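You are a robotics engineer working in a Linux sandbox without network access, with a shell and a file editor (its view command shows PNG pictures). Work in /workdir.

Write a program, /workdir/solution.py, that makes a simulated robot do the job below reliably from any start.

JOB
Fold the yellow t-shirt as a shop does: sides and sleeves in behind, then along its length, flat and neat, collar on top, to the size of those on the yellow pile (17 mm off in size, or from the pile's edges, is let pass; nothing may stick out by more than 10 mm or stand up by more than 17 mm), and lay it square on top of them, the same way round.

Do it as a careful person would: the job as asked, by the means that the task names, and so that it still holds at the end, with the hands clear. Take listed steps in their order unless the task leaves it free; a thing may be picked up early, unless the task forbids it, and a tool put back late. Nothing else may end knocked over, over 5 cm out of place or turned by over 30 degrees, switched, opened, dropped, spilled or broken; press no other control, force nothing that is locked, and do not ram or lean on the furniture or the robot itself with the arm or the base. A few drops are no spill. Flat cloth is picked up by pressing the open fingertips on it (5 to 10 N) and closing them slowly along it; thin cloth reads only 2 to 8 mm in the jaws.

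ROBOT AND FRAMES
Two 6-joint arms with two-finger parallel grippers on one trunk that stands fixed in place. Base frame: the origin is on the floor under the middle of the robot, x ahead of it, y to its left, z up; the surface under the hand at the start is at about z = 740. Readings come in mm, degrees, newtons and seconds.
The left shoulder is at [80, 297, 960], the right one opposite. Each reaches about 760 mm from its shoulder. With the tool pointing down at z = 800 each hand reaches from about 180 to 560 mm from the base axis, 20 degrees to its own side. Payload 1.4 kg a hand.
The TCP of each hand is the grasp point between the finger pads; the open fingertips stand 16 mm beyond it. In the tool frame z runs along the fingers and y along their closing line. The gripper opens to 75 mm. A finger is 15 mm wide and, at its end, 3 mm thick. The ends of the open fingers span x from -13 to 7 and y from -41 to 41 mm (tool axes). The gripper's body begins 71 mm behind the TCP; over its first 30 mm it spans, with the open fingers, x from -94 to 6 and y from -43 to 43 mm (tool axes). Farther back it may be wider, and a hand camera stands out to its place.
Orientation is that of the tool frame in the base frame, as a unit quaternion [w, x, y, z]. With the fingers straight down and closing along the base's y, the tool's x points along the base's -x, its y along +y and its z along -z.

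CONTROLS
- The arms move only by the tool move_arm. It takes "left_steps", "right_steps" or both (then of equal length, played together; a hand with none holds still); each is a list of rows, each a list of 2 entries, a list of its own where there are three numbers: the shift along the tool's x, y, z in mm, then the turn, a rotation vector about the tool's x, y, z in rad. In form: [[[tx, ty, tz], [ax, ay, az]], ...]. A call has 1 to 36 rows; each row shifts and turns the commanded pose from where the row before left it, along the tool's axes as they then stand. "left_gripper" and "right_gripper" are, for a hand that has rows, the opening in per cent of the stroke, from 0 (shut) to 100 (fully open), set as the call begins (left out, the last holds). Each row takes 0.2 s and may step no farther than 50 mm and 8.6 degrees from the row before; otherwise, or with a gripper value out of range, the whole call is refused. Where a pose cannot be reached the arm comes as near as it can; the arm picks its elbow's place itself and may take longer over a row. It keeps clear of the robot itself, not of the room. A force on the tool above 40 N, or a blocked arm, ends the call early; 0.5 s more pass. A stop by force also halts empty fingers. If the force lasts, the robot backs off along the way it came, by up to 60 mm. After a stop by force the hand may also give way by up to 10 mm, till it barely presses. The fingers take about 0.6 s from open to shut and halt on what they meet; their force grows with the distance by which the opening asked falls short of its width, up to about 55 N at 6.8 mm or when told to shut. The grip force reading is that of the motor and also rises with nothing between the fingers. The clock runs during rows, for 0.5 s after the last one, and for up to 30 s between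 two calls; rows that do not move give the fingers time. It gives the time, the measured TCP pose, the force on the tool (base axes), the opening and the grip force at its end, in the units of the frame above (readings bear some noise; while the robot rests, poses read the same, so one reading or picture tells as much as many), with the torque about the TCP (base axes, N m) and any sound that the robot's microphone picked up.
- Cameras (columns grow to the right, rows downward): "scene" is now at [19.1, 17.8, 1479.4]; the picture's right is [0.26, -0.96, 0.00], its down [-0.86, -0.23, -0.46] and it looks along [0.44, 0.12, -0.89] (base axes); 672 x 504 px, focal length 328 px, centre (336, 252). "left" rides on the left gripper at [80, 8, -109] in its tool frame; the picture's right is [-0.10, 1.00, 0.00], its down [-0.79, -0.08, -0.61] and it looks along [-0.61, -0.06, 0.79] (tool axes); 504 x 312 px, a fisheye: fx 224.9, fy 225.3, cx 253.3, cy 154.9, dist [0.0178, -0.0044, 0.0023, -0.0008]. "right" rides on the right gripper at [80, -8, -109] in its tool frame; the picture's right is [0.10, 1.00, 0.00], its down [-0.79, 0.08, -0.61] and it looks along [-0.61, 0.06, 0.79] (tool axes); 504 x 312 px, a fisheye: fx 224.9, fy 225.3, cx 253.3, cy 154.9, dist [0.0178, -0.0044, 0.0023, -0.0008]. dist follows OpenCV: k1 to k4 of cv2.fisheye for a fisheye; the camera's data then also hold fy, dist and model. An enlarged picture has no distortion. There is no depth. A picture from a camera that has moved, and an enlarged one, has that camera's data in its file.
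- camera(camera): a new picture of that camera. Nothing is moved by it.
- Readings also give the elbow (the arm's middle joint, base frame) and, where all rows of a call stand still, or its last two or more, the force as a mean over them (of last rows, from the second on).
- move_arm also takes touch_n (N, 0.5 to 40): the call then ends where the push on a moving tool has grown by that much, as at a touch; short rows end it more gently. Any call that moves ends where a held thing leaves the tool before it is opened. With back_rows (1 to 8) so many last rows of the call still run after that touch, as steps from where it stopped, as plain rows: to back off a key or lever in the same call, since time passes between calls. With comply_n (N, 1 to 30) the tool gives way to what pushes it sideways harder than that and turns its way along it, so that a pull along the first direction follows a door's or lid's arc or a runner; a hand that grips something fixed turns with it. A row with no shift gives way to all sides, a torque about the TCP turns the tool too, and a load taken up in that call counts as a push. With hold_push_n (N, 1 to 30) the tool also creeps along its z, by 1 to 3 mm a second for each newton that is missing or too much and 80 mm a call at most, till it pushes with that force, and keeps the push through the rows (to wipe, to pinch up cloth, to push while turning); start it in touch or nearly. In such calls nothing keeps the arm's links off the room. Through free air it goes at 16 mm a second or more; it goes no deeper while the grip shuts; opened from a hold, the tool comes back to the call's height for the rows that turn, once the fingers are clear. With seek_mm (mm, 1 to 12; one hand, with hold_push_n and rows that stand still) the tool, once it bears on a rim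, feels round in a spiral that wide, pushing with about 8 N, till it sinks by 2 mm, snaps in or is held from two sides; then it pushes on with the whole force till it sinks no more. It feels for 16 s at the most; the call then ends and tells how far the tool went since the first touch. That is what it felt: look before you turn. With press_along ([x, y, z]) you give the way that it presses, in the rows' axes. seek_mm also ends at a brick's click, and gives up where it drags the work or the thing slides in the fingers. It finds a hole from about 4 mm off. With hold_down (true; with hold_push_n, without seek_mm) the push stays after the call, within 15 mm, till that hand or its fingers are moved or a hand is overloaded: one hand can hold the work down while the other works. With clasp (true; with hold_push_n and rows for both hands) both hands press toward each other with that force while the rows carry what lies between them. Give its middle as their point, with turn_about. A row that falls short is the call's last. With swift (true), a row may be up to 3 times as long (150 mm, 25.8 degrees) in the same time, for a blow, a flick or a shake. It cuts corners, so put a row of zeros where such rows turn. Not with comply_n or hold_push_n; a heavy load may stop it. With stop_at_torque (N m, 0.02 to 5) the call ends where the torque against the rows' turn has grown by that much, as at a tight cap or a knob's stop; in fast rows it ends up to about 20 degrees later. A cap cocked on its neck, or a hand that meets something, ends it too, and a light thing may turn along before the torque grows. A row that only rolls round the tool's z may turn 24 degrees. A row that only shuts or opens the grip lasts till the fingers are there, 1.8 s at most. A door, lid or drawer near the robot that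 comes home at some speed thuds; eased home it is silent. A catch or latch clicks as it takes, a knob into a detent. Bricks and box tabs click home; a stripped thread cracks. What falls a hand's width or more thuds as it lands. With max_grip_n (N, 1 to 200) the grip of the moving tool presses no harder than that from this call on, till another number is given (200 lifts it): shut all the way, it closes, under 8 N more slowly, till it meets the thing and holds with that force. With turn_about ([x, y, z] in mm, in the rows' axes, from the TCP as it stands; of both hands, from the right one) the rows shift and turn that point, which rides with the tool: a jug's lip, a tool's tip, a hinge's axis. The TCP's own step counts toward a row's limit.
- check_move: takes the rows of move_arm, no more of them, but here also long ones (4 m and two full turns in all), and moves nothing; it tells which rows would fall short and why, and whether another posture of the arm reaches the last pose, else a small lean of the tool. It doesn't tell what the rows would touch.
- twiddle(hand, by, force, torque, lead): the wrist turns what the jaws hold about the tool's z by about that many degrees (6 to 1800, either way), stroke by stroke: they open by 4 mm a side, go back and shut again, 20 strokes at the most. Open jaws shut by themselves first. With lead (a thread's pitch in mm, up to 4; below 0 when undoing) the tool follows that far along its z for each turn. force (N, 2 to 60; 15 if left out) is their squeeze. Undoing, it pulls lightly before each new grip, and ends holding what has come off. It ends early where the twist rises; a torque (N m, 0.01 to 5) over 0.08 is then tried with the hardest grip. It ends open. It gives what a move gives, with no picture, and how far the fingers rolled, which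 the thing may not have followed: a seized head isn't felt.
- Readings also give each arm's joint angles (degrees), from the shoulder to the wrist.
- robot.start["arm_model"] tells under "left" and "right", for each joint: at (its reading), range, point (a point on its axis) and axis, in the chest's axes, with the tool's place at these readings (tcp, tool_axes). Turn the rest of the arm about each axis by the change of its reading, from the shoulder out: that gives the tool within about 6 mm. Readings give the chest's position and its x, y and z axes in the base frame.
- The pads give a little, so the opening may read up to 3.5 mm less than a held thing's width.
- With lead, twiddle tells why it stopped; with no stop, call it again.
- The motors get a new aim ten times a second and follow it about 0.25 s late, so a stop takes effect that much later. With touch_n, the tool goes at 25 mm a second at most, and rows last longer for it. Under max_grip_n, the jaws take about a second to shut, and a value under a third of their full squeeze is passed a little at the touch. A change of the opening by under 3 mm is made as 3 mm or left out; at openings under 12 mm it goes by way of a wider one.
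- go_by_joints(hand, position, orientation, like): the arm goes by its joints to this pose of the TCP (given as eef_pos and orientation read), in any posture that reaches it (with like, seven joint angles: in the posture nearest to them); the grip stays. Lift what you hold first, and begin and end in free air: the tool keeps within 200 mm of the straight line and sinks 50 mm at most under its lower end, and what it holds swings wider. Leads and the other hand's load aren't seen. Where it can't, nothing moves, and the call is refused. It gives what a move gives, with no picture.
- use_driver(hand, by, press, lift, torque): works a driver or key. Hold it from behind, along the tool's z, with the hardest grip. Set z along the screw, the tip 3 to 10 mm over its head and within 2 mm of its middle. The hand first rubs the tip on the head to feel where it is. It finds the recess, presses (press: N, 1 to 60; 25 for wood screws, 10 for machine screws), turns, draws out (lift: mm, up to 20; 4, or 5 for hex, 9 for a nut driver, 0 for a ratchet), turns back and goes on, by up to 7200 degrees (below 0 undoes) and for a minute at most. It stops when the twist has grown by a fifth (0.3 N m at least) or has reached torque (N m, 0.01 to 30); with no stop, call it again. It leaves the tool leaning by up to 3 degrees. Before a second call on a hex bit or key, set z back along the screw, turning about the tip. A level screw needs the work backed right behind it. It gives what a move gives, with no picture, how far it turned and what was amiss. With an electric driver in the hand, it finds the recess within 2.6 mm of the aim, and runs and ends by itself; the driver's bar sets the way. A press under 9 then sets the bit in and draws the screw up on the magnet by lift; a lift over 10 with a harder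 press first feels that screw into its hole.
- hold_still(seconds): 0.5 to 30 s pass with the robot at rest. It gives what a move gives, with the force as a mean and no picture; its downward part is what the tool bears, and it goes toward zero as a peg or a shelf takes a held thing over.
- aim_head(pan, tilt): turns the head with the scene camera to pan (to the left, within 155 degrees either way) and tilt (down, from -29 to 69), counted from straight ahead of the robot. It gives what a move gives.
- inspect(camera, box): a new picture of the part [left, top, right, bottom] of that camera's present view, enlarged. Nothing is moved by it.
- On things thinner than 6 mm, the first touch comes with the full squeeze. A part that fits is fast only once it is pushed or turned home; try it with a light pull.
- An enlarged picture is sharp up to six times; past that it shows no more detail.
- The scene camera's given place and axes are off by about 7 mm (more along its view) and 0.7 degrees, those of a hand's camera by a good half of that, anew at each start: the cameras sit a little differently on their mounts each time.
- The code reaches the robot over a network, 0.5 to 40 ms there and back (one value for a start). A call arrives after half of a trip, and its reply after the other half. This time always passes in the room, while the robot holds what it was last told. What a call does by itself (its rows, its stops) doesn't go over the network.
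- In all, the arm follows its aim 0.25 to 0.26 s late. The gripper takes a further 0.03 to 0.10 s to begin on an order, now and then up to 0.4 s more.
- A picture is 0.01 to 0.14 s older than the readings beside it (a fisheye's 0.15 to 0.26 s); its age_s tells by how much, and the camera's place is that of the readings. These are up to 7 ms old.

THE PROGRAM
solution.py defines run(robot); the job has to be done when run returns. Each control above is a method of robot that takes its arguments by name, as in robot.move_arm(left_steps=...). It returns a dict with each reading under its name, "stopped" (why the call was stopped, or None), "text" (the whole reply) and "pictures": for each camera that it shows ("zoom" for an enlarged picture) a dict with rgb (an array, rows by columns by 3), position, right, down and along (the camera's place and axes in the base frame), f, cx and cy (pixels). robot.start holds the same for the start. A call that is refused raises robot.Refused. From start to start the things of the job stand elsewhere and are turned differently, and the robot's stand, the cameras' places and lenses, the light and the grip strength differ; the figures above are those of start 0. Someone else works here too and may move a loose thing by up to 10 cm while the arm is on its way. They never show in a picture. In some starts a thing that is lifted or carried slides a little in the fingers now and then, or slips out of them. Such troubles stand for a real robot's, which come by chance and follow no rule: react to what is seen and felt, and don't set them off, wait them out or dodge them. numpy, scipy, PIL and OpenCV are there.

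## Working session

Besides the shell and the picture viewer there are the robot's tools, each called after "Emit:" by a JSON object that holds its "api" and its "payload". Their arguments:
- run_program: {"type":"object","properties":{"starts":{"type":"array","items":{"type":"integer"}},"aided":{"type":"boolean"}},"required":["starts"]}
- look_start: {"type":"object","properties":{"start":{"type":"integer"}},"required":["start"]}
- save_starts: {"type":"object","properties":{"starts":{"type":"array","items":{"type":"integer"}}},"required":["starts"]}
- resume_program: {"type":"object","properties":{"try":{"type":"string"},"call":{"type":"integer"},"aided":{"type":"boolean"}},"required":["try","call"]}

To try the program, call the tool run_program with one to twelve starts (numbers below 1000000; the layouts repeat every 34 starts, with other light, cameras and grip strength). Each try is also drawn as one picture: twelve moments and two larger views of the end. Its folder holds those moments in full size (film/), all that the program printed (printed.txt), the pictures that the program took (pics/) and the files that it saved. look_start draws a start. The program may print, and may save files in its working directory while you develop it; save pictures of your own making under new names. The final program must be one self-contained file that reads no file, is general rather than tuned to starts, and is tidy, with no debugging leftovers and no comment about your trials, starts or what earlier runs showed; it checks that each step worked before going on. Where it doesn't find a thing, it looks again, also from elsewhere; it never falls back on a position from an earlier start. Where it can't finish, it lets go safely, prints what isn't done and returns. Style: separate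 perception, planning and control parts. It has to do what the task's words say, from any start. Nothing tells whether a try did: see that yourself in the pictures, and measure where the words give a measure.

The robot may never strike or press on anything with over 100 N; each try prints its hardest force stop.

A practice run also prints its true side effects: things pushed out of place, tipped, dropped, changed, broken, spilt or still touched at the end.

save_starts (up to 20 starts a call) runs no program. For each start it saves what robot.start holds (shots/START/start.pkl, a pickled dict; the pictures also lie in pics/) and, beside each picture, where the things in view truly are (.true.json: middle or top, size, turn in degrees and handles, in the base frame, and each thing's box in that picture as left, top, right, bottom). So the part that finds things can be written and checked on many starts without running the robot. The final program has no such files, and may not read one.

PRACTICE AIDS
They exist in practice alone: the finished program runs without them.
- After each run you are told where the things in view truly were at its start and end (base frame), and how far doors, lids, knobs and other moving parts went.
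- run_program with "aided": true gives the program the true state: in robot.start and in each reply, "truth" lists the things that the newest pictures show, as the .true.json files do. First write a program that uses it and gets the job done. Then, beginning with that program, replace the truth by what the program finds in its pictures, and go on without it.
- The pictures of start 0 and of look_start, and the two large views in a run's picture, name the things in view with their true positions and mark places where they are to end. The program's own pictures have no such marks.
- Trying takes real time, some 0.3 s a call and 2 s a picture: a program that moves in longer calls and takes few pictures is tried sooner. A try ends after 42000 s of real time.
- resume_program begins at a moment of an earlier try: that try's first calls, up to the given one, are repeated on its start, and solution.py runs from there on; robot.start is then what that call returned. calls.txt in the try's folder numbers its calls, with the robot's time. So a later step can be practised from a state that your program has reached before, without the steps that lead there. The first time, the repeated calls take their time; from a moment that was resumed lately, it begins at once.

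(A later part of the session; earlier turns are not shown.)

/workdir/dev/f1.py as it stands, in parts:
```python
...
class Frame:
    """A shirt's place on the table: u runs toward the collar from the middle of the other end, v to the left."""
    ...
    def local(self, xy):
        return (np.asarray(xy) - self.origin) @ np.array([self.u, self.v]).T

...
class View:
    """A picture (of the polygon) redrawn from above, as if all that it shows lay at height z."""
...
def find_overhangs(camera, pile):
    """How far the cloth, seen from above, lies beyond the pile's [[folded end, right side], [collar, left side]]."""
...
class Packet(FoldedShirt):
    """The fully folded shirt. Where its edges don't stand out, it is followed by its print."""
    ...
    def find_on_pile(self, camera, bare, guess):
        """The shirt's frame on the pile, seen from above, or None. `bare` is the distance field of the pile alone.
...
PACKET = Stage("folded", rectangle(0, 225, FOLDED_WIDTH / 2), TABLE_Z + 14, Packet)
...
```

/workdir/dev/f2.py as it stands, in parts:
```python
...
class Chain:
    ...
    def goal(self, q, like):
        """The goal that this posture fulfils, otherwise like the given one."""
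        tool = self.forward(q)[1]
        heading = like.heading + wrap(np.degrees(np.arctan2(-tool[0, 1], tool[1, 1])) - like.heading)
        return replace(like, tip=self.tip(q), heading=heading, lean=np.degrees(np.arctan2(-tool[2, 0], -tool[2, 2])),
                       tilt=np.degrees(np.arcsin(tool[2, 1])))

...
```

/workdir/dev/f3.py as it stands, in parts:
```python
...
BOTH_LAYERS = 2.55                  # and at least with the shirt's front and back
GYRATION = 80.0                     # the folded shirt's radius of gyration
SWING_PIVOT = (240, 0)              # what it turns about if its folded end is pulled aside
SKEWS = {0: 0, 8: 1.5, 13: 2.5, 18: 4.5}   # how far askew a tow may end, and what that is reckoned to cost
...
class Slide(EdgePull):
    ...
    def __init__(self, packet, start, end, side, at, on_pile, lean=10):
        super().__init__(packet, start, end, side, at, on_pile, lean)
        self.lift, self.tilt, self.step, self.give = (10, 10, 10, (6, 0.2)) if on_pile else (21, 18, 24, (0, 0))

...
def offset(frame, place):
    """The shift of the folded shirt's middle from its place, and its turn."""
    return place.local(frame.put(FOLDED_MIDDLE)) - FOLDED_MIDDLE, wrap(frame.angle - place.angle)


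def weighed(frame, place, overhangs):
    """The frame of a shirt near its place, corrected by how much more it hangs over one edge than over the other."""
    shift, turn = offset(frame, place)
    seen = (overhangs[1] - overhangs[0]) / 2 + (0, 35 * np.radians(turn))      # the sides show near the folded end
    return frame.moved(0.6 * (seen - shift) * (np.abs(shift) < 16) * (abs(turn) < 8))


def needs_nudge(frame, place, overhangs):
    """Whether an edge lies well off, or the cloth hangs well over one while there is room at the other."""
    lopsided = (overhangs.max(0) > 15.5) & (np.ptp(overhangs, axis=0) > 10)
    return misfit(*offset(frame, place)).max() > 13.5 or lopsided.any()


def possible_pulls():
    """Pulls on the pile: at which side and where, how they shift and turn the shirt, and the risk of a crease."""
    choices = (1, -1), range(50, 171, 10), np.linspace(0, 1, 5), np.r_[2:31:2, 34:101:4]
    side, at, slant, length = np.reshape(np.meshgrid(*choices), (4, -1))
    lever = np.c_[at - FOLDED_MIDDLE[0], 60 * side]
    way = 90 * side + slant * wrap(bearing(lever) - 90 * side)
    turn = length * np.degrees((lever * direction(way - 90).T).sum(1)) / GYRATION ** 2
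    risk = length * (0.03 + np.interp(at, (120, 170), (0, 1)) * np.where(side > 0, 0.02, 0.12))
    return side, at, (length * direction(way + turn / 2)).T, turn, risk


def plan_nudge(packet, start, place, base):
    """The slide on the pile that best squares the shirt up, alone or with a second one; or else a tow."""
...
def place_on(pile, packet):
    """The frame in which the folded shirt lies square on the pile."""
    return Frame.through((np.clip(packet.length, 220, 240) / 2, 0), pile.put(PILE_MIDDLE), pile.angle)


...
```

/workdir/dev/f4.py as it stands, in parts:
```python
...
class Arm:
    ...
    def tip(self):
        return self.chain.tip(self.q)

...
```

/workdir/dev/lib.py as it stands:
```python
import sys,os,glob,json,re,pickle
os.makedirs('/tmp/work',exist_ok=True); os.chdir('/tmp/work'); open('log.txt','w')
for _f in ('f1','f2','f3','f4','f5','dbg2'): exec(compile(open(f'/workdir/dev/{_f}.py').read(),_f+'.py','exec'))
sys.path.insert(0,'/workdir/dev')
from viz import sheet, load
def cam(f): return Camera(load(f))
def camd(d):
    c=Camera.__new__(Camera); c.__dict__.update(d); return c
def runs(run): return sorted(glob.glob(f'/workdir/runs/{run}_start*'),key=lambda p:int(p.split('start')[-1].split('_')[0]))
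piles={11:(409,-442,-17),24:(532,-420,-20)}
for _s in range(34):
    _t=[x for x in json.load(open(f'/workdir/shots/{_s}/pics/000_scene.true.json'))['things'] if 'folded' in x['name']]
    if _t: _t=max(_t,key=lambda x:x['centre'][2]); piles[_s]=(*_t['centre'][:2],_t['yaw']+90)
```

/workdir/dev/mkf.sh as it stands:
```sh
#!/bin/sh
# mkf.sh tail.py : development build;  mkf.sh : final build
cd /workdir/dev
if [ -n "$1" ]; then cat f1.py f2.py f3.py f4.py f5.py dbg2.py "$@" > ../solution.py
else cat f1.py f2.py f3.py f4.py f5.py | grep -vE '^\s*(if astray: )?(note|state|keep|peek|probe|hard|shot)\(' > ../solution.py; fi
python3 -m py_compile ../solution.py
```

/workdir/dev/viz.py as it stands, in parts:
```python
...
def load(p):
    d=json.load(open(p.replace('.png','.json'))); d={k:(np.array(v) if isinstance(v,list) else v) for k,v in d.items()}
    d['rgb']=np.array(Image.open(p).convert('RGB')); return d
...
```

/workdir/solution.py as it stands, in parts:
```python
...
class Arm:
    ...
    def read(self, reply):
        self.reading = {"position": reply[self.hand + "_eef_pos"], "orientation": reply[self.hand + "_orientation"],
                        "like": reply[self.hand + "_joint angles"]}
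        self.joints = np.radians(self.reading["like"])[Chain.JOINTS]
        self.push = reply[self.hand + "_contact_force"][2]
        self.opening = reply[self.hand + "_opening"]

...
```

View /tmp/b.png

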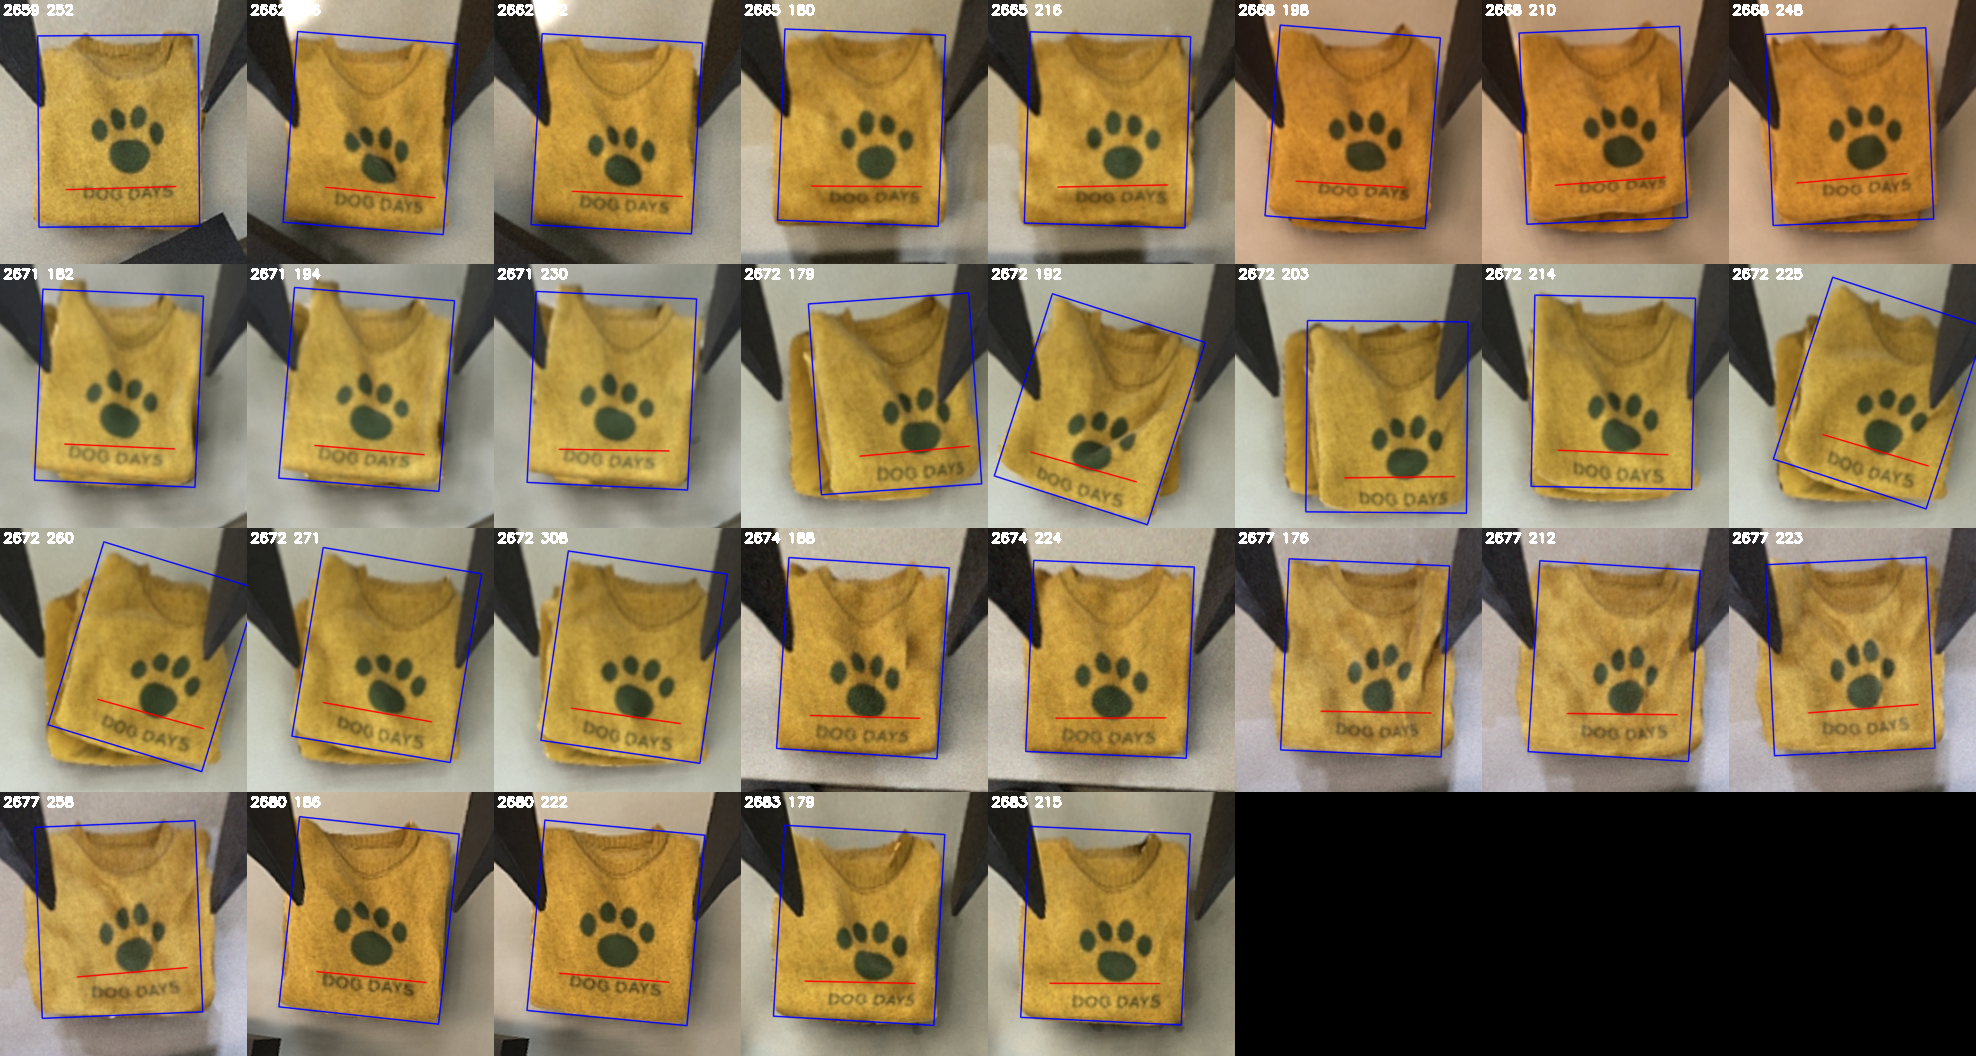

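View /tmp/a.png

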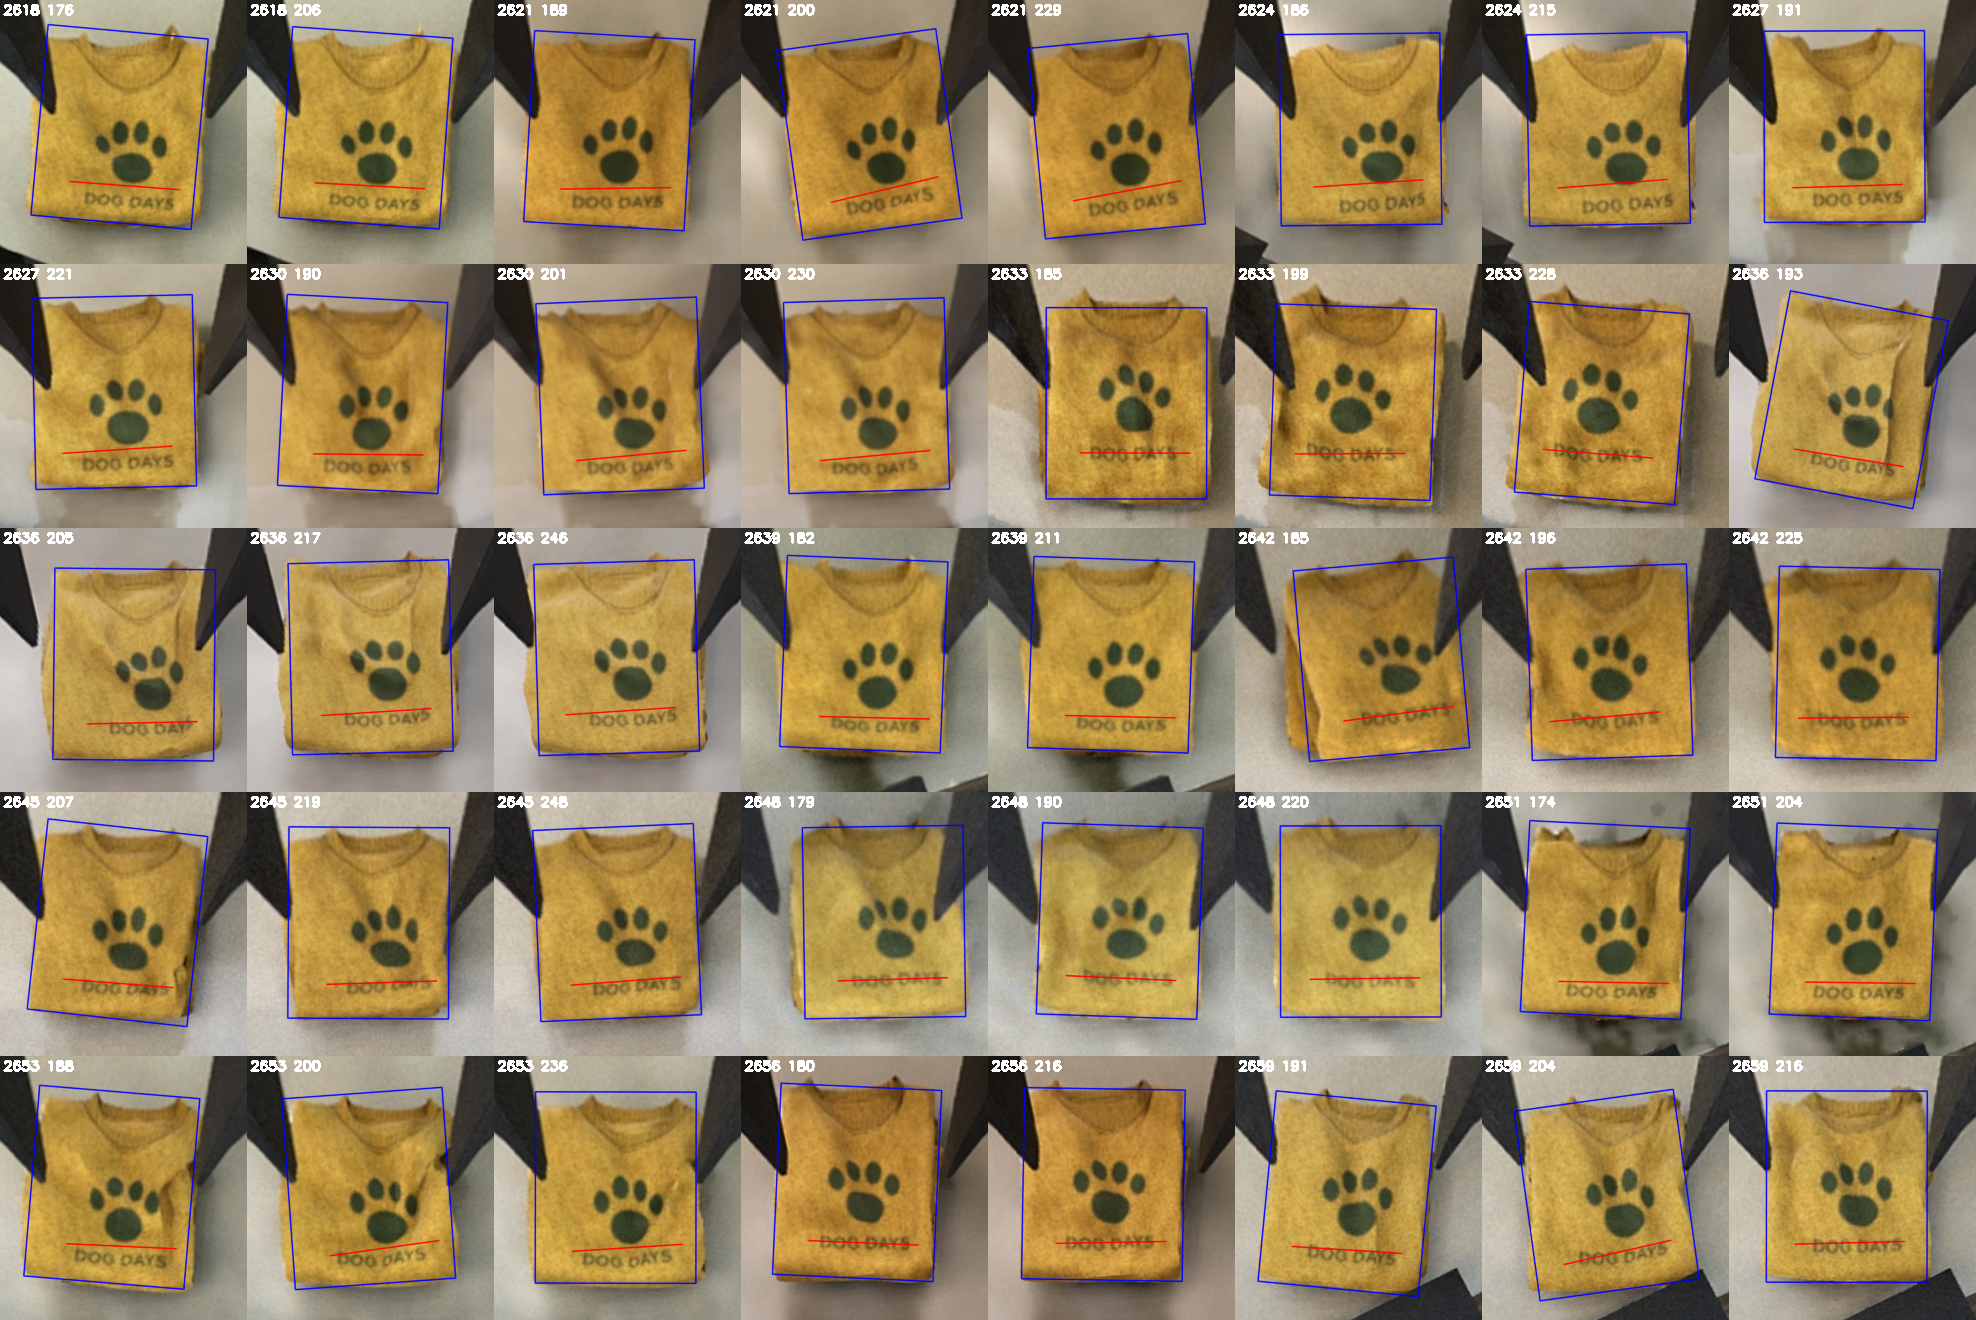

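```bash
cd /workdir/dev; python3 - <<'E'
def sub(f,a,b):
    s=open(f).read(); assert s.count(a)==1,(f,a,s.count(a)); open(f,'w').write(s.replace(a,b))
sub('f3.py','(10, 10, 10, (6, 0.2))','(10, 10, 10, (7.5, 0.12))')
sub('f3.py',"""GYRATION = 80.0                     # the folded shirt's radius of gyration
""","""GYRATION = 80.0                     # the folded shirt's radius of gyration on the table,
PILE_GYRATION = 68.0                # and on the pile, where its rim bears less
""")
sub('f3.py','.sum(1)) / GYRATION ** 2','.sum(1)) / PILE_GYRATION ** 2')
E
sh mkf.sh; python3 unused.py; awk 'length>120' ../solution.py; diff final_039.py ../solution.py; timeout 500 python3 fake2.py 3 2>&1 | tail -5
```

```text
def run
414a415,435
> def lettering_angle(camera, frame):
>     """How far the print's line of letters near the folded end is turned from the frame's v axis, or None."""
>     u, v = np.meshgrid(np.arange(-15.0, 100), np.arange(-78.0, 70), indexing="ij")
>     pixels = camera.pixels(frame.at(u, v), PILE_TOP_Z + PRINT_HEIGHT - 4)
>     light = cv2.remap(linear_light(camera.rgb, 0.6)[..., 0], pixels, None, cv2.INTER_CUBIC)
>     # Letters are thin dark strokes that run along u as well, which neither large blots nor the folded edge do.
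>     strokes = cv2.morphologyEx(light, cv2.MORPH_BLACKHAT, np.ones((1, 9), np.uint8))
>     blots = cv2.morphologyEx(cv2.remap(ink(camera.rgb), pixels, None, cv2.INTER_LINEAR), cv2.MORPH_OPEN,
>                              np.ones((9, 9), np.uint8))
>     strokes = np.minimum(strokes, 0.35) * ~ndimage.binary_dilation(blots > 0.6, iterations=3)
>     angles, band, scores = np.arange(-27, 27.1, 0.5), np.r_[[-1] * 6, [1] * 12, [-1] * 6] / 12, []
>     for angle in angles:
>         rows = np.round(u + v * np.tan(np.radians(angle)) + 60).astype(int).ravel()
>         profile = np.bincount(rows, strokes.ravel(), 200) / v.shape[1]
>         scores.append(np.convolve(ndimage.gaussian_filter1d(profile, 1), band, "same")[65:130].max())
>     scores = np.array(scores)
>     if scores.max() < max(0.012, 1.6 * scores.min()) or abs(angles[scores.argmax()]) > 23:
>         return None
>     return float(np.average(angles, weights=np.maximum(scores - 0.85 * scores.max(), 0)))
> 
> 
500c521
<     PRINT_U, PRINT_V = (6, 170), (-57, 58)
---
>     PRINT_U, PRINT_V, PRINT_MIDDLE, LETTERS_SLANT = (6, 170), (-57, 58), (80, 0), 1.5
529,530c550,551
<         The print gives a first idea, though creases falsify its angle. Unless the shirt hangs far over, the outlines
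<         of shirt and pile together then have to make the one that is seen.
---
>         The print gives a first idea; creases falsify its angle, but hardly that of its letters. Unless the shirt hangs
>         far over, the outlines of shirt and pile together then have to make the one that is seen.
532a554,556
>         letters = printed and lettering_angle(camera, printed)
>         if letters is not None:
>             printed = printed.moved((0, 0), letters - self.LETTERS_SLANT, self.PRINT_MIDDLE)
549c573,574
<         doubts = np.c_[moves / (6, 6, 10), wrap(moves[:, 2] + printed.angle - guess.angle) / 8]
---
>         doubts = np.c_[moves / (6, 6, 10 if letters is None else 2.5),
>                        wrap(moves[:, 2] + printed.angle - guess.angle) / 10]
888c913,914
< GYRATION = 80.0                     # the folded shirt's radius of gyration
---
> GYRATION = 80.0                     # the folded shirt's radius of gyration on the table,
> PILE_GYRATION = 68.0                # and on the pile, where its rim bears less
1179c1205
<         self.lift, self.tilt, self.step, self.give = (10, 10, 10, (6, 0.2)) if on_pile else (21, 18, 24, (0, 0))
---
>         self.lift, self.tilt, self.step, self.give = (10, 10, 10, (7.5, 0.12)) if on_pile else (21, 18, 24, (0, 0))
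1388c1414
<     turn = length * np.degrees((lever * direction(way - 90).T).sum(1)) / GYRATION ** 2
---
>     turn = length * np.degrees((lever * direction(way - 90).T).sum(1)) / PILE_GYRATION ** 2
/workdir/solution.py:1520: RuntimeWarning: invalid value encountered in divide
  keeps = (lead * way > 0) & (np.abs(np.abs(lead) / band - 1.1) < 0.5) & (len(postures) <= 4)
  WORLD (array([-13.08660122,  -5.18076855]), -2.6317883826966977)
  WORLD (array([0.66418451, 1.30680521]), -1.2398318526934133)
start 3 t 191.0 calls 120 cpu 29
```

```bash
cd /workdir/dev; cat > t97.py <<'E'
# planned nudges on the replayed surveys
exec(open('/workdir/dev/lib.py').read())
from multiprocessing import Pool
def one(f):
    D=pickle.load(open(f,'rb')); pk=Packet(PACKET,View(cam(D['pf']),PACKET.z),D['mask'],Frame(*D['g'])); pile=Frame(*D['pile']); place=place_on(pile,pk); out=[]
    for name,c in D['cams']:
        c=camd(c); oh=find_overhangs(c,pile); found=weighed(pk.find_on_pile(c,D['bare'],place),place,oh)
        if needs_nudge(found,place,oh):
            pl=plan_nudge(pk,found,place,np.array([80.,-297]))
            out.append(f"{D['s']} {name} {offset(found,place)[0].round()} {offset(found,place)[1]:.1f} {type(pl).__name__} side {pl.side} at {found.local(pl.pinches['right'].goal.tip[:2])[0]:.0f} -> {offset(pl.end,place)[0].round()} {offset(pl.end,place)[1]:.1f}")
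    return out
with Pool(2) as p: print('\n'.join(sum(p.map(one,sorted(glob.glob('/tmp/work/sv*.pkl'))),[])))
E
python3 t97.py
```

```text
2618 176 [4. 5.] -5.2 Slide side -1 at 50 -> [ 2. -3.] -0.3
2618 206 [3. 6.] -4.1 Slide side -1 at 50 -> [ 1. -0.] -0.5
2621 189 [-1. 10.] -3.3 Slide side -1 at 90 -> [-1. -0.] -0.6
2621 200 [-5. -5.] 7.9 Slide side 1 at 50 -> [-6.  5.] 0.2
2621 229 [-7. -6.] 5.3 Slide side 1 at 60 -> [-8.  2.] 0.2
2630 190 [ 0. 10.] -2.9 Slide side -1 at 90 -> [-0. -0.] -0.2
2633 185 [-11. -17.] -0.1 Slide side 1 at 150 -> [-0. -0.] -0.1
2633 199 [-9.  7.] -1.9 Slide side -1 at 170 -> [-3. -1.] -1.9
2633 228 [-10.   4.] -4.5 Slide side -1 at 90 -> [-11. -11.] -0.1
2636 193 [-7.  1.] -10.7 Slide side -1 at 50 -> [ -8. -13.] 0.1
2636 205 [ -8. -12.] -0.6 Slide side 1 at 150 -> [ 0. -1.] -0.6
2642 185 [ -1. -27.] 4.9 Slide side 1 at 100 -> [-3.  1.] 0.8
2645 207 [-1.  7.] -6.3 Slide side -1 at 50 -> [-1. -1.] -0.1
2648 179 [  0. -23.] 0.8 Slide side 1 at 110 -> [-0. -1.] 0.3
2653 188 [-1. 14.] -4.8 Slide side -1 at 80 -> [-2.  2.] -0.0
2659 191 [-9. 14.] -5.5 Slide side -1 at 80 -> [-10.  -0.] 0.1
2659 204 [-11.  -1.] 7.8 Slide side 1 at 60 -> [-11.  11.] 0.1
2668 198 [4. 7.] -4.6 Slide side -1 at 50 -> [ 0. -0.] -1.2
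2672 179 [  0. -36.] 3.9 Slide side 1 at 100 -> [-3. -2.] 0.1
2672 192 [-18.  14.] -17.7 Slide side -1 at 70 -> [-23. -19.] 0.0
2672 203 [-27. -33.] -0.5 Slide side 1 at 160 -> [-0. -1.] -0.5
2672 225 [  1. -31.] -18.1 Slide side 1 at 160 -> [ 6. -2.] -0.2
2672 260 [  2. -34.] -17.0 Slide side 1 at 160 -> [ 6. -4.] 0.9
2672 271 [  4. -19.] -9.4 Slide side 1 at 160 -> [ 5. -3.] 0.1
2672 308 [  1. -19.] -8.2 Slide side 1 at 150 -> [ 2. -1.] 0.2
2677 212 [ -4. -10.] -3.5 Slide side 1 at 160 -> [ 0. -1.] -0.4
2677 258 [3. 6.] 2.4 Slide side -1 at 160 -> [3. 2.] -0.0
```

```bash
cd /workdir; cp solution.py dev/final_040.py; python3 -c "import ast;ast.parse(open('solution.py').read())"; wc -l solution.py; diff dev/final_039.py solution.py | head -150
```

```text
2117 solution.py
414a415,435
> def lettering_angle(camera, frame):
>     """How far the print's line of letters near the folded end is turned from the frame's v axis, or None."""
>     u, v = np.meshgrid(np.arange(-15.0, 100), np.arange(-78.0, 70), indexing="ij")
>     pixels = camera.pixels(frame.at(u, v), PILE_TOP_Z + PRINT_HEIGHT - 4)
>     light = cv2.remap(linear_light(camera.rgb, 0.6)[..., 0], pixels, None, cv2.INTER_CUBIC)
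>     # Letters are thin dark strokes that run along u as well, which neither large blots nor the folded edge do.
>     strokes = cv2.morphologyEx(light, cv2.MORPH_BLACKHAT, np.ones((1, 9), np.uint8))
>     blots = cv2.morphologyEx(cv2.remap(ink(camera.rgb), pixels, None, cv2.INTER_LINEAR), cv2.MORPH_OPEN,
>                              np.ones((9, 9), np.uint8))
>     strokes = np.minimum(strokes, 0.35) * ~ndimage.binary_dilation(blots > 0.6, iterations=3)
>     angles, band, scores = np.arange(-27, 27.1, 0.5), np.r_[[-1] * 6, [1] * 12, [-1] * 6] / 12, []
>     for angle in angles:
>         rows = np.round(u + v * np.tan(np.radians(angle)) + 60).astype(int).ravel()
>         profile = np.bincount(rows, strokes.ravel(), 200) / v.shape[1]
>         scores.append(np.convolve(ndimage.gaussian_filter1d(profile, 1), band, "same")[65:130].max())
>     scores = np.array(scores)
>     if scores.max() < max(0.012, 1.6 * scores.min()) or abs(angles[scores.argmax()]) > 23:
>         return None
>     return float(np.average(angles, weights=np.maximum(scores - 0.85 * scores.max(), 0)))
> 
> 
500c521
<     PRINT_U, PRINT_V = (6, 170), (-57, 58)
---
>     PRINT_U, PRINT_V, PRINT_MIDDLE, LETTERS_SLANT = (6, 170), (-57, 58), (80, 0), 1.5
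529,530c550,551
<         The print gives a first idea, though creases falsify its angle. Unless the shirt hangs far over, the outlines
<         of shirt and pile together then have to make the one that is seen.
---
>         The print gives a first idea; creases falsify its angle, but hardly that of its letters. Unless the shirt hangs
>         far over, the outlines of shirt and pile together then have to make the one that is seen.
532a554,556
>         letters = printed and lettering_angle(camera, printed)
>         if letters is not None:
>             printed = printed.moved((0, 0), letters - self.LETTERS_SLANT, self.PRINT_MIDDLE)
549c573,574
<         doubts = np.c_[moves / (6, 6, 10), wrap(moves[:, 2] + printed.angle - guess.angle) / 8]
---
>         doubts = np.c_[moves / (6, 6, 10 if letters is None else 2.5),
>                        wrap(moves[:, 2] + printed.angle - guess.angle) / 10]
888c913,914
< GYRATION = 80.0                     # the folded shirt's radius of gyration
---
> GYRATION = 80.0                     # the folded shirt's radius of gyration on the table,
> PILE_GYRATION = 68.0                # and on the pile, where its rim bears less
1179c1205
<         self.lift, self.tilt, self.step, self.give = (10, 10, 10, (6, 0.2)) if on_pile else (21, 18, 24, (0, 0))
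---
>         self.lift, self.tilt, self.step, self.give = (10, 10, 10, (7.5, 0.12)) if on_pile else (21, 18, 24, (0, 0))
1388c1414
<     turn = length * np.degrees((lever * direction(way - 90).T).sum(1)) / GYRATION ** 2
---
>     turn = length * np.degrees((lever * direction(way - 90).T).sum(1)) / PILE_GYRATION ** 2
```

Emit:
{"api": "run_program", "payload": {"starts": [2688,2691,2694,2697,2700,2703,2706,2709,2711,2712,2715,2718], "aided": false}}

```text
start 2688: the program ran to its end; ended at 260 s after 190 calls; force stops 0; side effects: none; picture: runs/040_start2688/film.png
truly, at the start (base frame, mm): yellow t-shirt middle [530.0, 106.0, 742.0], its own corners (two of the hem, then the upper outer ends) [[266.0, 215.0, 742.0], [343.0, -109.0, 742.0], [700.0, -113.0, 743.0], [584.0, 378.0, 743.0]], the middle of its top edge [727.0, 153.0, 742.0], 100% lying open; folded yellow t-shirt middle [404.0, -302.0, 771.0], turned -103.0 degrees; folded yellow t-shirt middle [414.0, -303.0, 750.0], turned -106.0 degrees
truly, at the end (base frame, mm): yellow t-shirt middle [394.0, -289.0, 792.0], its own corners (two of the hem, then the upper outer ends) [[481.0, -261.0, 791.0], [443.0, -356.0, 789.0], [453.0, -253.0, 805.0], [420.0, -287.0, 786.0]], the middle of its top edge [512.0, -329.0, 783.0], 31% lying open

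start 2691: the program ran to its end; ended at 296 s after 216 calls; force stops 0; side effects: none; picture: runs/040_start2691/film.png
truly, at the start (base frame, mm): yellow t-shirt middle [453.0, -51.0, 742.0], its own corners (two of the hem, then the upper outer ends) [[182.0, 38.0, 742.0], [282.0, -280.0, 742.0], [637.0, -257.0, 742.0], [486.0, 224.0, 743.0]], the middle of its top edge [646.0, 10.0, 742.0], 100% lying open; folded yellow t-shirt middle [370.0, -526.0, 771.0], turned -108.0 degrees; folded yellow t-shirt middle [379.0, -524.0, 750.0], turned -110.0 degrees
truly, at the end (base frame, mm): yellow t-shirt middle [352.0, -526.0, 792.0], its own corners (two of the hem, then the upper outer ends) [[446.0, -502.0, 792.0], [410.0, -574.0, 795.0], [413.0, -487.0, 799.0], [362.0, -550.0, 786.0]], the middle of its top edge [466.0, -553.0, 784.0], 28% lying open; folded yellow t-shirt middle [370.0, -526.0, 771.0], turned -108.0 degrees; folded yellow t-shirt middle [379.0, -524.0, 750.0], turned -110.0 degrees

start 2694: the program ran to its end; ended at 251 s after 184 calls; force stops 0; side effects: none; picture: runs/040_start2694/film.png
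truly, at the start (base frame, mm): yellow t-shirt middle [516.0, 96.0, 742.0], its own corners (two of the hem, then the upper outer ends) [[279.0, 254.0, 742.0], [291.0, -78.0, 742.0], [640.0, -151.0, 743.0], [621.0, 353.0, 743.0]], the middle of its top edge [719.0, 104.0, 742.0], 100% lying open; folded yellow t-shirt middle [396.0, -349.0, 771.0], turned -90.0 degrees; folded yellow t-shirt middle [406.0, -346.0, 750.0], turned -92.0 degrees
truly, at the end (base frame, mm): yellow t-shirt middle [385.0, -344.0, 792.0], its own corners (two of the hem, then the upper outer ends) [[464.0, -315.0, 792.0], [448.0, -391.0, 789.0], [434.0, -313.0, 802.0], [394.0, -267.0, 791.0]], the middle of its top edge [500.0, -345.0, 783.0], 29% lying open; folded yellow t-shirt middle [395.0, -349.0, 771.0], turned -90.0 degrees; folded yellow t-shirt middle [406.0, -346.0, 750.0], turned -92.0 degrees

start 2697: the program ran to its end; ended at 288 s after 213 calls; force stops 0; side effects: none; picture: runs/040_start2697/film.png
truly, at the start (base frame, mm): yellow t-shirt middle [481.0, 33.0, 742.0], its own corners (two of the hem, then the upper outer ends) [[203.0, 99.0, 742.0], [330.0, -209.0, 742.0], [683.0, -156.0, 743.0], [490.0, 310.0, 743.0]], the middle of its top edge [668.0, 111.0, 742.0], 100% lying open; folded yellow t-shirt middle [409.0, -442.0, 771.0], turned -107.0 degrees; folded yellow t-shirt middle [418.0, -441.0, 750.0], turned -109.0 degrees
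truly, at the end (base frame, mm): yellow t-shirt middle [396.0, -440.0, 791.0], its own corners (two of the hem, then the upper outer ends) [[476.0, -404.0, 790.0], [449.0, -479.0, 788.0], [465.0, -403.0, 796.0], [428.0, -467.0, 787.0]], the middle of its top edge [514.0, -490.0, 783.0], 31% lying open; folded yellow t-shirt middle [409.0, -442.0, 771.0], turned -106.0 degrees; folded yellow t-shirt middle [418.0, -441.0, 750.0], turned -109.0 degrees

start 2700: the program ran to its end; ended at 259 s after 190 calls; force stops 0; side effects: paw tee is still touched; picture: runs/040_start2700/film.png
truly, at the start (base frame, mm): yellow t-shirt middle [483.0, 10.0, 742.0], its own corners (two of the hem, then the upper outer ends) [[292.0, 222.0, 742.0], [221.0, -104.0, 742.0], [541.0, -261.0, 743.0], [649.0, 232.0, 743.0]], the middle of its top edge [681.0, -34.0, 742.0], 100% lying open; folded yellow t-shirt middle [275.0, -351.0, 771.0], turned -87.0 degrees; folded yellow t-shirt middle [285.0, -346.0, 750.0], turned -90.0 degrees
truly, at the end (base frame, mm): yellow t-shirt middle [260.0, -356.0, 792.0], its own corners (two of the hem, then the upper outer ends) [[344.0, -314.0, 792.0], [335.0, -397.0, 789.0], [299.0, -303.0, 798.0], [267.0, -344.0, 786.0]], the middle of its top edge [381.0, -359.0, 783.0], 30% lying open; folded yellow t-shirt middle [275.0, -351.0, 771.0], turned -87.0 degrees; folded yellow t-shirt middle [285.0, -346.0, 750.0], turned -90.0 degrees

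start 2703: the program ran to its end; ended at 316 s after 236 calls; force stops 0; side effects: none; picture: runs/040_start2703/film.png
truly, at the start (base frame, mm): yellow t-shirt middle [470.0, -78.0, 742.0], its own corners (two of the hem, then the upper outer ends) [[292.0, 145.0, 742.0], [202.0, -176.0, 742.0], [513.0, -352.0, 743.0], [648.0, 135.0, 743.0]], the middle of its top edge [665.0, -132.0, 742.0], 100% lying open; folded yellow t-shirt middle [371.0, -486.0, 771.0], turned -62.0 degrees; folded yellow t-shirt middle [377.0, -481.0, 750.0], turned -65.0 degrees
truly, at the end (base frame, mm): yellow t-shirt middle [358.0, -486.0, 792.0], its own corners (two of the hem, then the upper outer ends) [[411.0, -416.0, 791.0], [447.0, -489.0, 789.0], [370.0, -426.0, 799.0], [315.0, -403.0, 779.0]], the middle of its top edge [462.0, -434.0, 783.0], 29% lying open; folded yellow t-shirt middle [370.0, -486.0, 771.0], turned -62.0 degrees; folded yellow t-shirt middle [377.0, -481.0, 750.0], turned -65.0 degrees

start 2706: the program ran to its end; ended at 343 s after 246 calls; force stops 0; side effects: none; picture: runs/040_start2706/film.png
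truly, at the start (base frame, mm): yellow t-shirt middle [522.0, 41.0, 742.0], its own corners (two of the hem, then the upper outer ends) [[256.0, 145.0, 742.0], [339.0, -178.0, 742.0], [695.0, -176.0, 743.0], [571.0, 313.0, 743.0]], the middle of its top edge [719.0, 91.0, 742.0], 100% lying open; folded yellow t-shirt middle [526.0, -349.0, 771.0], turned -106.0 degrees
truly, at the end (base frame, mm): yellow t-shirt middle [526.0, -351.0, 792.0], its own corners (two of the hem, then the upper outer ends) [[619.0, -328.0, 794.0], [591.0, -420.0, 789.0], [571.0, -301.0, 798.0], [568.0, -379.0, 787.0]], the middle of its top edge [633.0, -390.0, 783.0], 30% lying open
Looking again: the cloth can't be taken up.

start 2709: the program ran to its end; ended at 265 s after 189 calls; force stops 0; side effects: none; picture: runs/040_start2709/film.png
truly, at the start (base frame, mm): yellow t-shirt middle [449.0, 26.0, 742.0], its own corners (two of the hem, then the upper outer ends) [[205.0, 174.0, 742.0], [231.0, -158.0, 742.0], [583.0, -216.0, 743.0], [543.0, 287.0, 743.0]], the middle of its top edge [651.0, 42.0, 742.0], 100% lying open; folded yellow t-shirt middle [363.0, -329.0, 771.0], turned -88.0 degrees; folded yellow t-shirt middle [373.0, -324.0, 750.0], turned -91.0 degrees
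truly, at the end (base frame, mm): yellow t-shirt middle [351.0, -320.0, 792.0], its own corners (two of the hem, then the upper outer ends) [[435.0, -279.0, 793.0], [416.0, -353.0, 792.0], [407.0, -273.0, 799.0], [386.0, -341.0, 787.0]], the middle of its top edge [469.0, -327.0, 783.0], 28% lying open; folded yellow t-shirt middle [363.0, -329.0, 771.0], turned -88.0 degrees; folded yellow t-shirt middle [373.0, -324.0, 750.0], turned -91.0 degrees

start 2711: the program ran to its end; ended at 266 s after 197 calls; force stops 0; side effects: none; picture: runs/040_start2711/film.png
truly, at the start (base frame, mm): yellow t-shirt middle [446.0, -9.0, 742.0], its own corners (two of the hem, then the upper outer ends) [[224.0, 169.0, 742.0], [206.0, -163.0, 742.0], [548.0, -267.0, 743.0], [574.0, 237.0, 743.0]], the middle of its top edge [649.0, -20.0, 742.0], 100% lying open; folded yellow t-shirt middle [354.0, -352.0, 771.0], turned -104.0 degrees; folded yellow t-shirt middle [364.0, -353.0, 750.0], turned -106.0 degrees
truly, at the end (base frame, mm): yellow t-shirt middle [338.0, -351.0, 792.0], its own corners (two of the hem, then the upper outer ends) [[432.0, -341.0, 791.0], [414.0, -389.0, 795.0], [388.0, -309.0, 800.0], [380.0, -388.0, 792.0]], the middle of its top edge [444.0, -383.0, 783.0], 28% lying open; folded yellow t-shirt middle [354.0, -352.0, 771.0], turned -104.0 degrees; folded yellow t-shirt middle [364.0, -353.0, 750.0], turned -106.0 degrees

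start 2712: the program ran to its end; ended at 231 s after 169 calls; force stops 0; side effects: none; picture: runs/040_start2712/film.png
truly, at the start (base frame, mm): yellow t-shirt middle [425.0, 43.0, 742.0], its own corners (two of the hem, then the upper outer ends) [[193.0, 208.0, 742.0], [194.0, -125.0, 742.0], [541.0, -209.0, 743.0], [539.0, 296.0, 743.0]], the middle of its top edge [628.0, 44.0, 742.0], 100% lying open; folded yellow t-shirt middle [308.0, -332.0, 771.0], turned -76.0 degrees; folded yellow t-shirt middle [318.0, -320.0, 750.0], turned -79.0 degrees
truly, at the end (base frame, mm): yellow t-shirt middle [296.0, -332.0, 793.0], its own corners (two of the hem, then the upper outer ends) [[387.0, -272.0, 794.0], [380.0, -362.0, 788.0], [339.0, -277.0, 803.0], [267.0, -271.0, 790.0]], the middle of its top edge [411.0, -321.0, 783.0], 28% lying open; folded yellow t-shirt middle [308.0, -332.0, 771.0], turned -76.0 degrees; folded yellow t-shirt middle [318.0, -320.0, 750.0], turned -79.0 degrees

start 2715: the program ran to its end; ended at 277 s after 197 calls; force stops 0; side effects: none; picture: runs/040_start2715/film.png
truly, at the start (base frame, mm): yellow t-shirt middle [451.0, 69.0, 742.0], its own corners (two of the hem, then the upper outer ends) [[236.0, 256.0, 742.0], [205.0, -76.0, 742.0], [542.0, -193.0, 743.0], [589.0, 309.0, 743.0]], the middle of its top edge [653.0, 50.0, 742.0], 100% lying open; folded yellow t-shirt middle [337.0, -453.0, 771.0], turned -91.0 degrees; folded yellow t-shirt middle [347.0, -451.0, 750.0], turned -94.0 degrees
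truly, at the end (base frame, mm): yellow t-shirt middle [328.0, -443.0, 792.0], its own corners (two of the hem, then the upper outer ends) [[426.0, -431.0, 794.0], [415.0, -482.0, 789.0], [367.0, -400.0, 805.0], [306.0, -389.0, 790.0]], the middle of its top edge [435.0, -441.0, 787.0], 27% lying open; folded yellow t-shirt middle [332.0, -461.0, 771.0], turned -91.0 degrees; folded yellow t-shirt middle [347.0, -452.0, 750.0], turned -94.0 degrees

start 2718: the program ran to its end; ended at 279 s after 197 calls; force stops 0; side effects: none; picture: runs/040_start2718/film.png
truly, at the start (base frame, mm): yellow t-shirt middle [504.0, 61.0, 742.0], its own corners (two of the hem, then the upper outer ends) [[228.0, 133.0, 742.0], [348.0, -177.0, 742.0], [702.0, -133.0, 743.0], [520.0, 338.0, 743.0]], the middle of its top edge [693.0, 134.0, 742.0], 100% lying open; folded yellow t-shirt middle [452.0, -307.0, 771.0], turned -102.0 degrees; folded yellow t-shirt middle [462.0, -309.0, 750.0], turned -104.0 degrees
truly, at the end (base frame, mm): yellow t-shirt middle [437.0, -315.0, 792.0], its own corners (two of the hem, then the upper outer ends) [[526.0, -274.0, 791.0], [501.0, -362.0, 790.0], [494.0, -280.0, 797.0], [470.0, -336.0, 787.0]], the middle of its top edge [552.0, -328.0, 783.0], 29% lying open
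```

```bash
cd /workdir; ls runs | tail -14; cat dev/truth039.py; cat dev/t85.py; for s in 2688 2691 2694 2697 2700 2703 2706 2709 2711 2712 2715 2718; do echo "== $s"; cat runs/040_start$s/printed.txt | tail -5; done
```

```text
039_start2680
039_start2683
040_start2688
040_start2691
040_start2694
040_start2697
040_start2700
040_start2703
040_start2706
040_start2709
040_start2711
040_start2712
040_start2715
040_start2718
# start: (shirt middle, neck, top slab (x,y,turn))
END={2653:((360,-419,793),(475,-434,783),(373,-417,-89)),2656:((407,-367,792),(531,-330,781),(422,-376,-74)),
2659:((299,-392,792),(400,-456,783),(309,-401,-117)),2662:((301,-294,792),(400,-245,783),(317,-297,-63)),
2665:((307,-355,792),(429,-373,783),(319,-362,-92)),2668:((478,-472,792),(586,-444,782),(478,-476,-76)),
2671:((375,-441,793),(470,-500,784),(380,-452,-118)),2672:((517,-362,792),(614,-414,785),(526,-349,-106)),
2674:((317,-376,793),(425,-379,788),(328,-383,-87)),2677:((346,-347,792),(460,-375,783),(354,-352,-104)),
2680:((305,-504,792),(418,-493,783),(313,-513,-84)),2683:((348,-470,793),(449,-426,784),(364,-473,-64))}
# outline of the shirt on the pile from the hand's last picture, registered on the bare pile's true place
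exec(open('/workdir/dev/lib.py').read())
exec(open(f'/workdir/dev/truth{sys.argv[1]}.py').read())
def overlook_pics(d):
    fs=sorted(glob.glob(d+'/pics/*_right.png')); cs=[cam(f) for f in fs]
    near=[c for c in cs if np.linalg.norm(c.position-cs[-1].position)<30]
    return near[0],near[-1]
def cameras(d,s):
    x,y,t=END[s][2]; P=Frame((x,y),t+90); pile=Frame.through((113,0),np.array([x,y],float),t+90)
    bare,last=overlook_pics(d); field=GRID.distance(GRID.fill(pile.put(PILE_OUTLINE))); pivot=np.r_[x,y,900.0]
    prior=np.diag([12,12,8,.035,.035,.05])**2; best=None
    for dx in (-20,0,20):
        for dy in (-20,0,20):
            c=bare.moved(np.r_[dx,dy,0,0,0,0],pivot); ch,_,ok=register(c,field,PILE_RIM_Z,prior,pivot)
            if best is None or ok.sum()>best[0]: best=ok.sum(),ch+np.r_[dx,dy,0,0,0,0],c.moved(ch,pivot)
    b=best[2]; turn=b.axes@bare.axes.T; l=copy.copy(last); l.axes=turn@last.axes; l.position=b.position+turn@(last.position-bare.position)
    return P,b,steadied(l,b,pile)
if __name__=='__main__' and len(sys.argv)<4:
  ims=[]; k=1.45
  for d in runs(sys.argv[1]):
    s=int(d.split('start')[-1])
    if len(sys.argv)>2 and str(s) not in sys.argv[2].split(','): continue
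    P,b,c=cameras(d,s)
    U,V=np.meshgrid(np.arange(155,-155,-1/k),np.arange(142,-142,-1/k),indexing='ij')
    Z=np.interp(U,(40,100),(PILE_TOP_Z+14,PILE_TOP_Z+5))
    px=c.project(np.dstack([P.at(U,V),Z])).astype(np.float32)
    im=cv2.remap(c.rgb,px,None,cv2.INTER_CUBIC); im=np.clip(im*(200/np.percentile(im.max(2),97)),0,255).astype(np.uint8)
    ye=cv2.remap(yellowness(c.rgb),px,None,cv2.INTER_LINEAR); br=cv2.remap(brightness(c.rgb),px,None,cv2.INTER_LINEAR)
    m=ndimage.binary_fill_holes(ndimage.binary_opening((ye>cloth_level(ye[br>70]))&(br>45),iterations=2)); lab,_=ndimage.label(m); m=lab==lab[U.shape[0]//2,U.shape[1]//2]
    u,v=U[m],V[m]; rows=[(U[i,0],V[i][m[i]].max(),V[i][m[i]].min()) for i in range(len(U)) if m[i].any() and -95<U[i,0]<75]; rows=np.array(rows)
    cols=np.array([(V[0,j],U[:,j][m[:,j]].max(),U[:,j][m[:,j]].min()) for j in range(U.shape[1]) if m[:,j].any() and abs(V[0,j])<75])
    e=[np.median(cols[:,2]),np.percentile(cols[:,1],85),np.percentile(rows[:,2],35),np.percentile(rows[:,1],65)]
    mid,neck,_=END[s]
    print(s,'fold %.0f collar %.0f right %.0f left %.0f'%tuple(e),'size %.0f x %.0f'%(e[1]-e[0],e[3]-e[2]),'| extremes %.0f %.0f %.0f %.0f'%(u.min(),u.max(),v.min(),v.max()),'| true middle',P.local(mid[:2]).round(),'neck',P.local(neck[:2]).round())
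    pt=lambda u,v:(int((142-v)*k),int((155-u)*k))
    cv2.rectangle(im,pt(114.5,94.5),pt(-114.5,-94.5),(0,0,255),1); cv2.rectangle(im,pt(131.5,111.5),pt(-131.5,-111.5),(255,0,0),1); cv2.rectangle(im,pt(97.5,77.5),pt(-97.5,-77.5),(255,0,0),1)
    cv2.circle(im,pt(*P.local(neck[:2])),3,(255,255,255),-1); cv2.putText(im,str(s),(3,14),0,.5,(255,255,255),2); ims.append(im)
  sheet(ims,'/tmp/a.png',4)
== 2688
== 2691
== 2694
== 2697
== 2700
== 2703
== 2706
Looking again: the cloth can't be taken up.
== 2709
== 2711
== 2712
== 2715
== 2718
```

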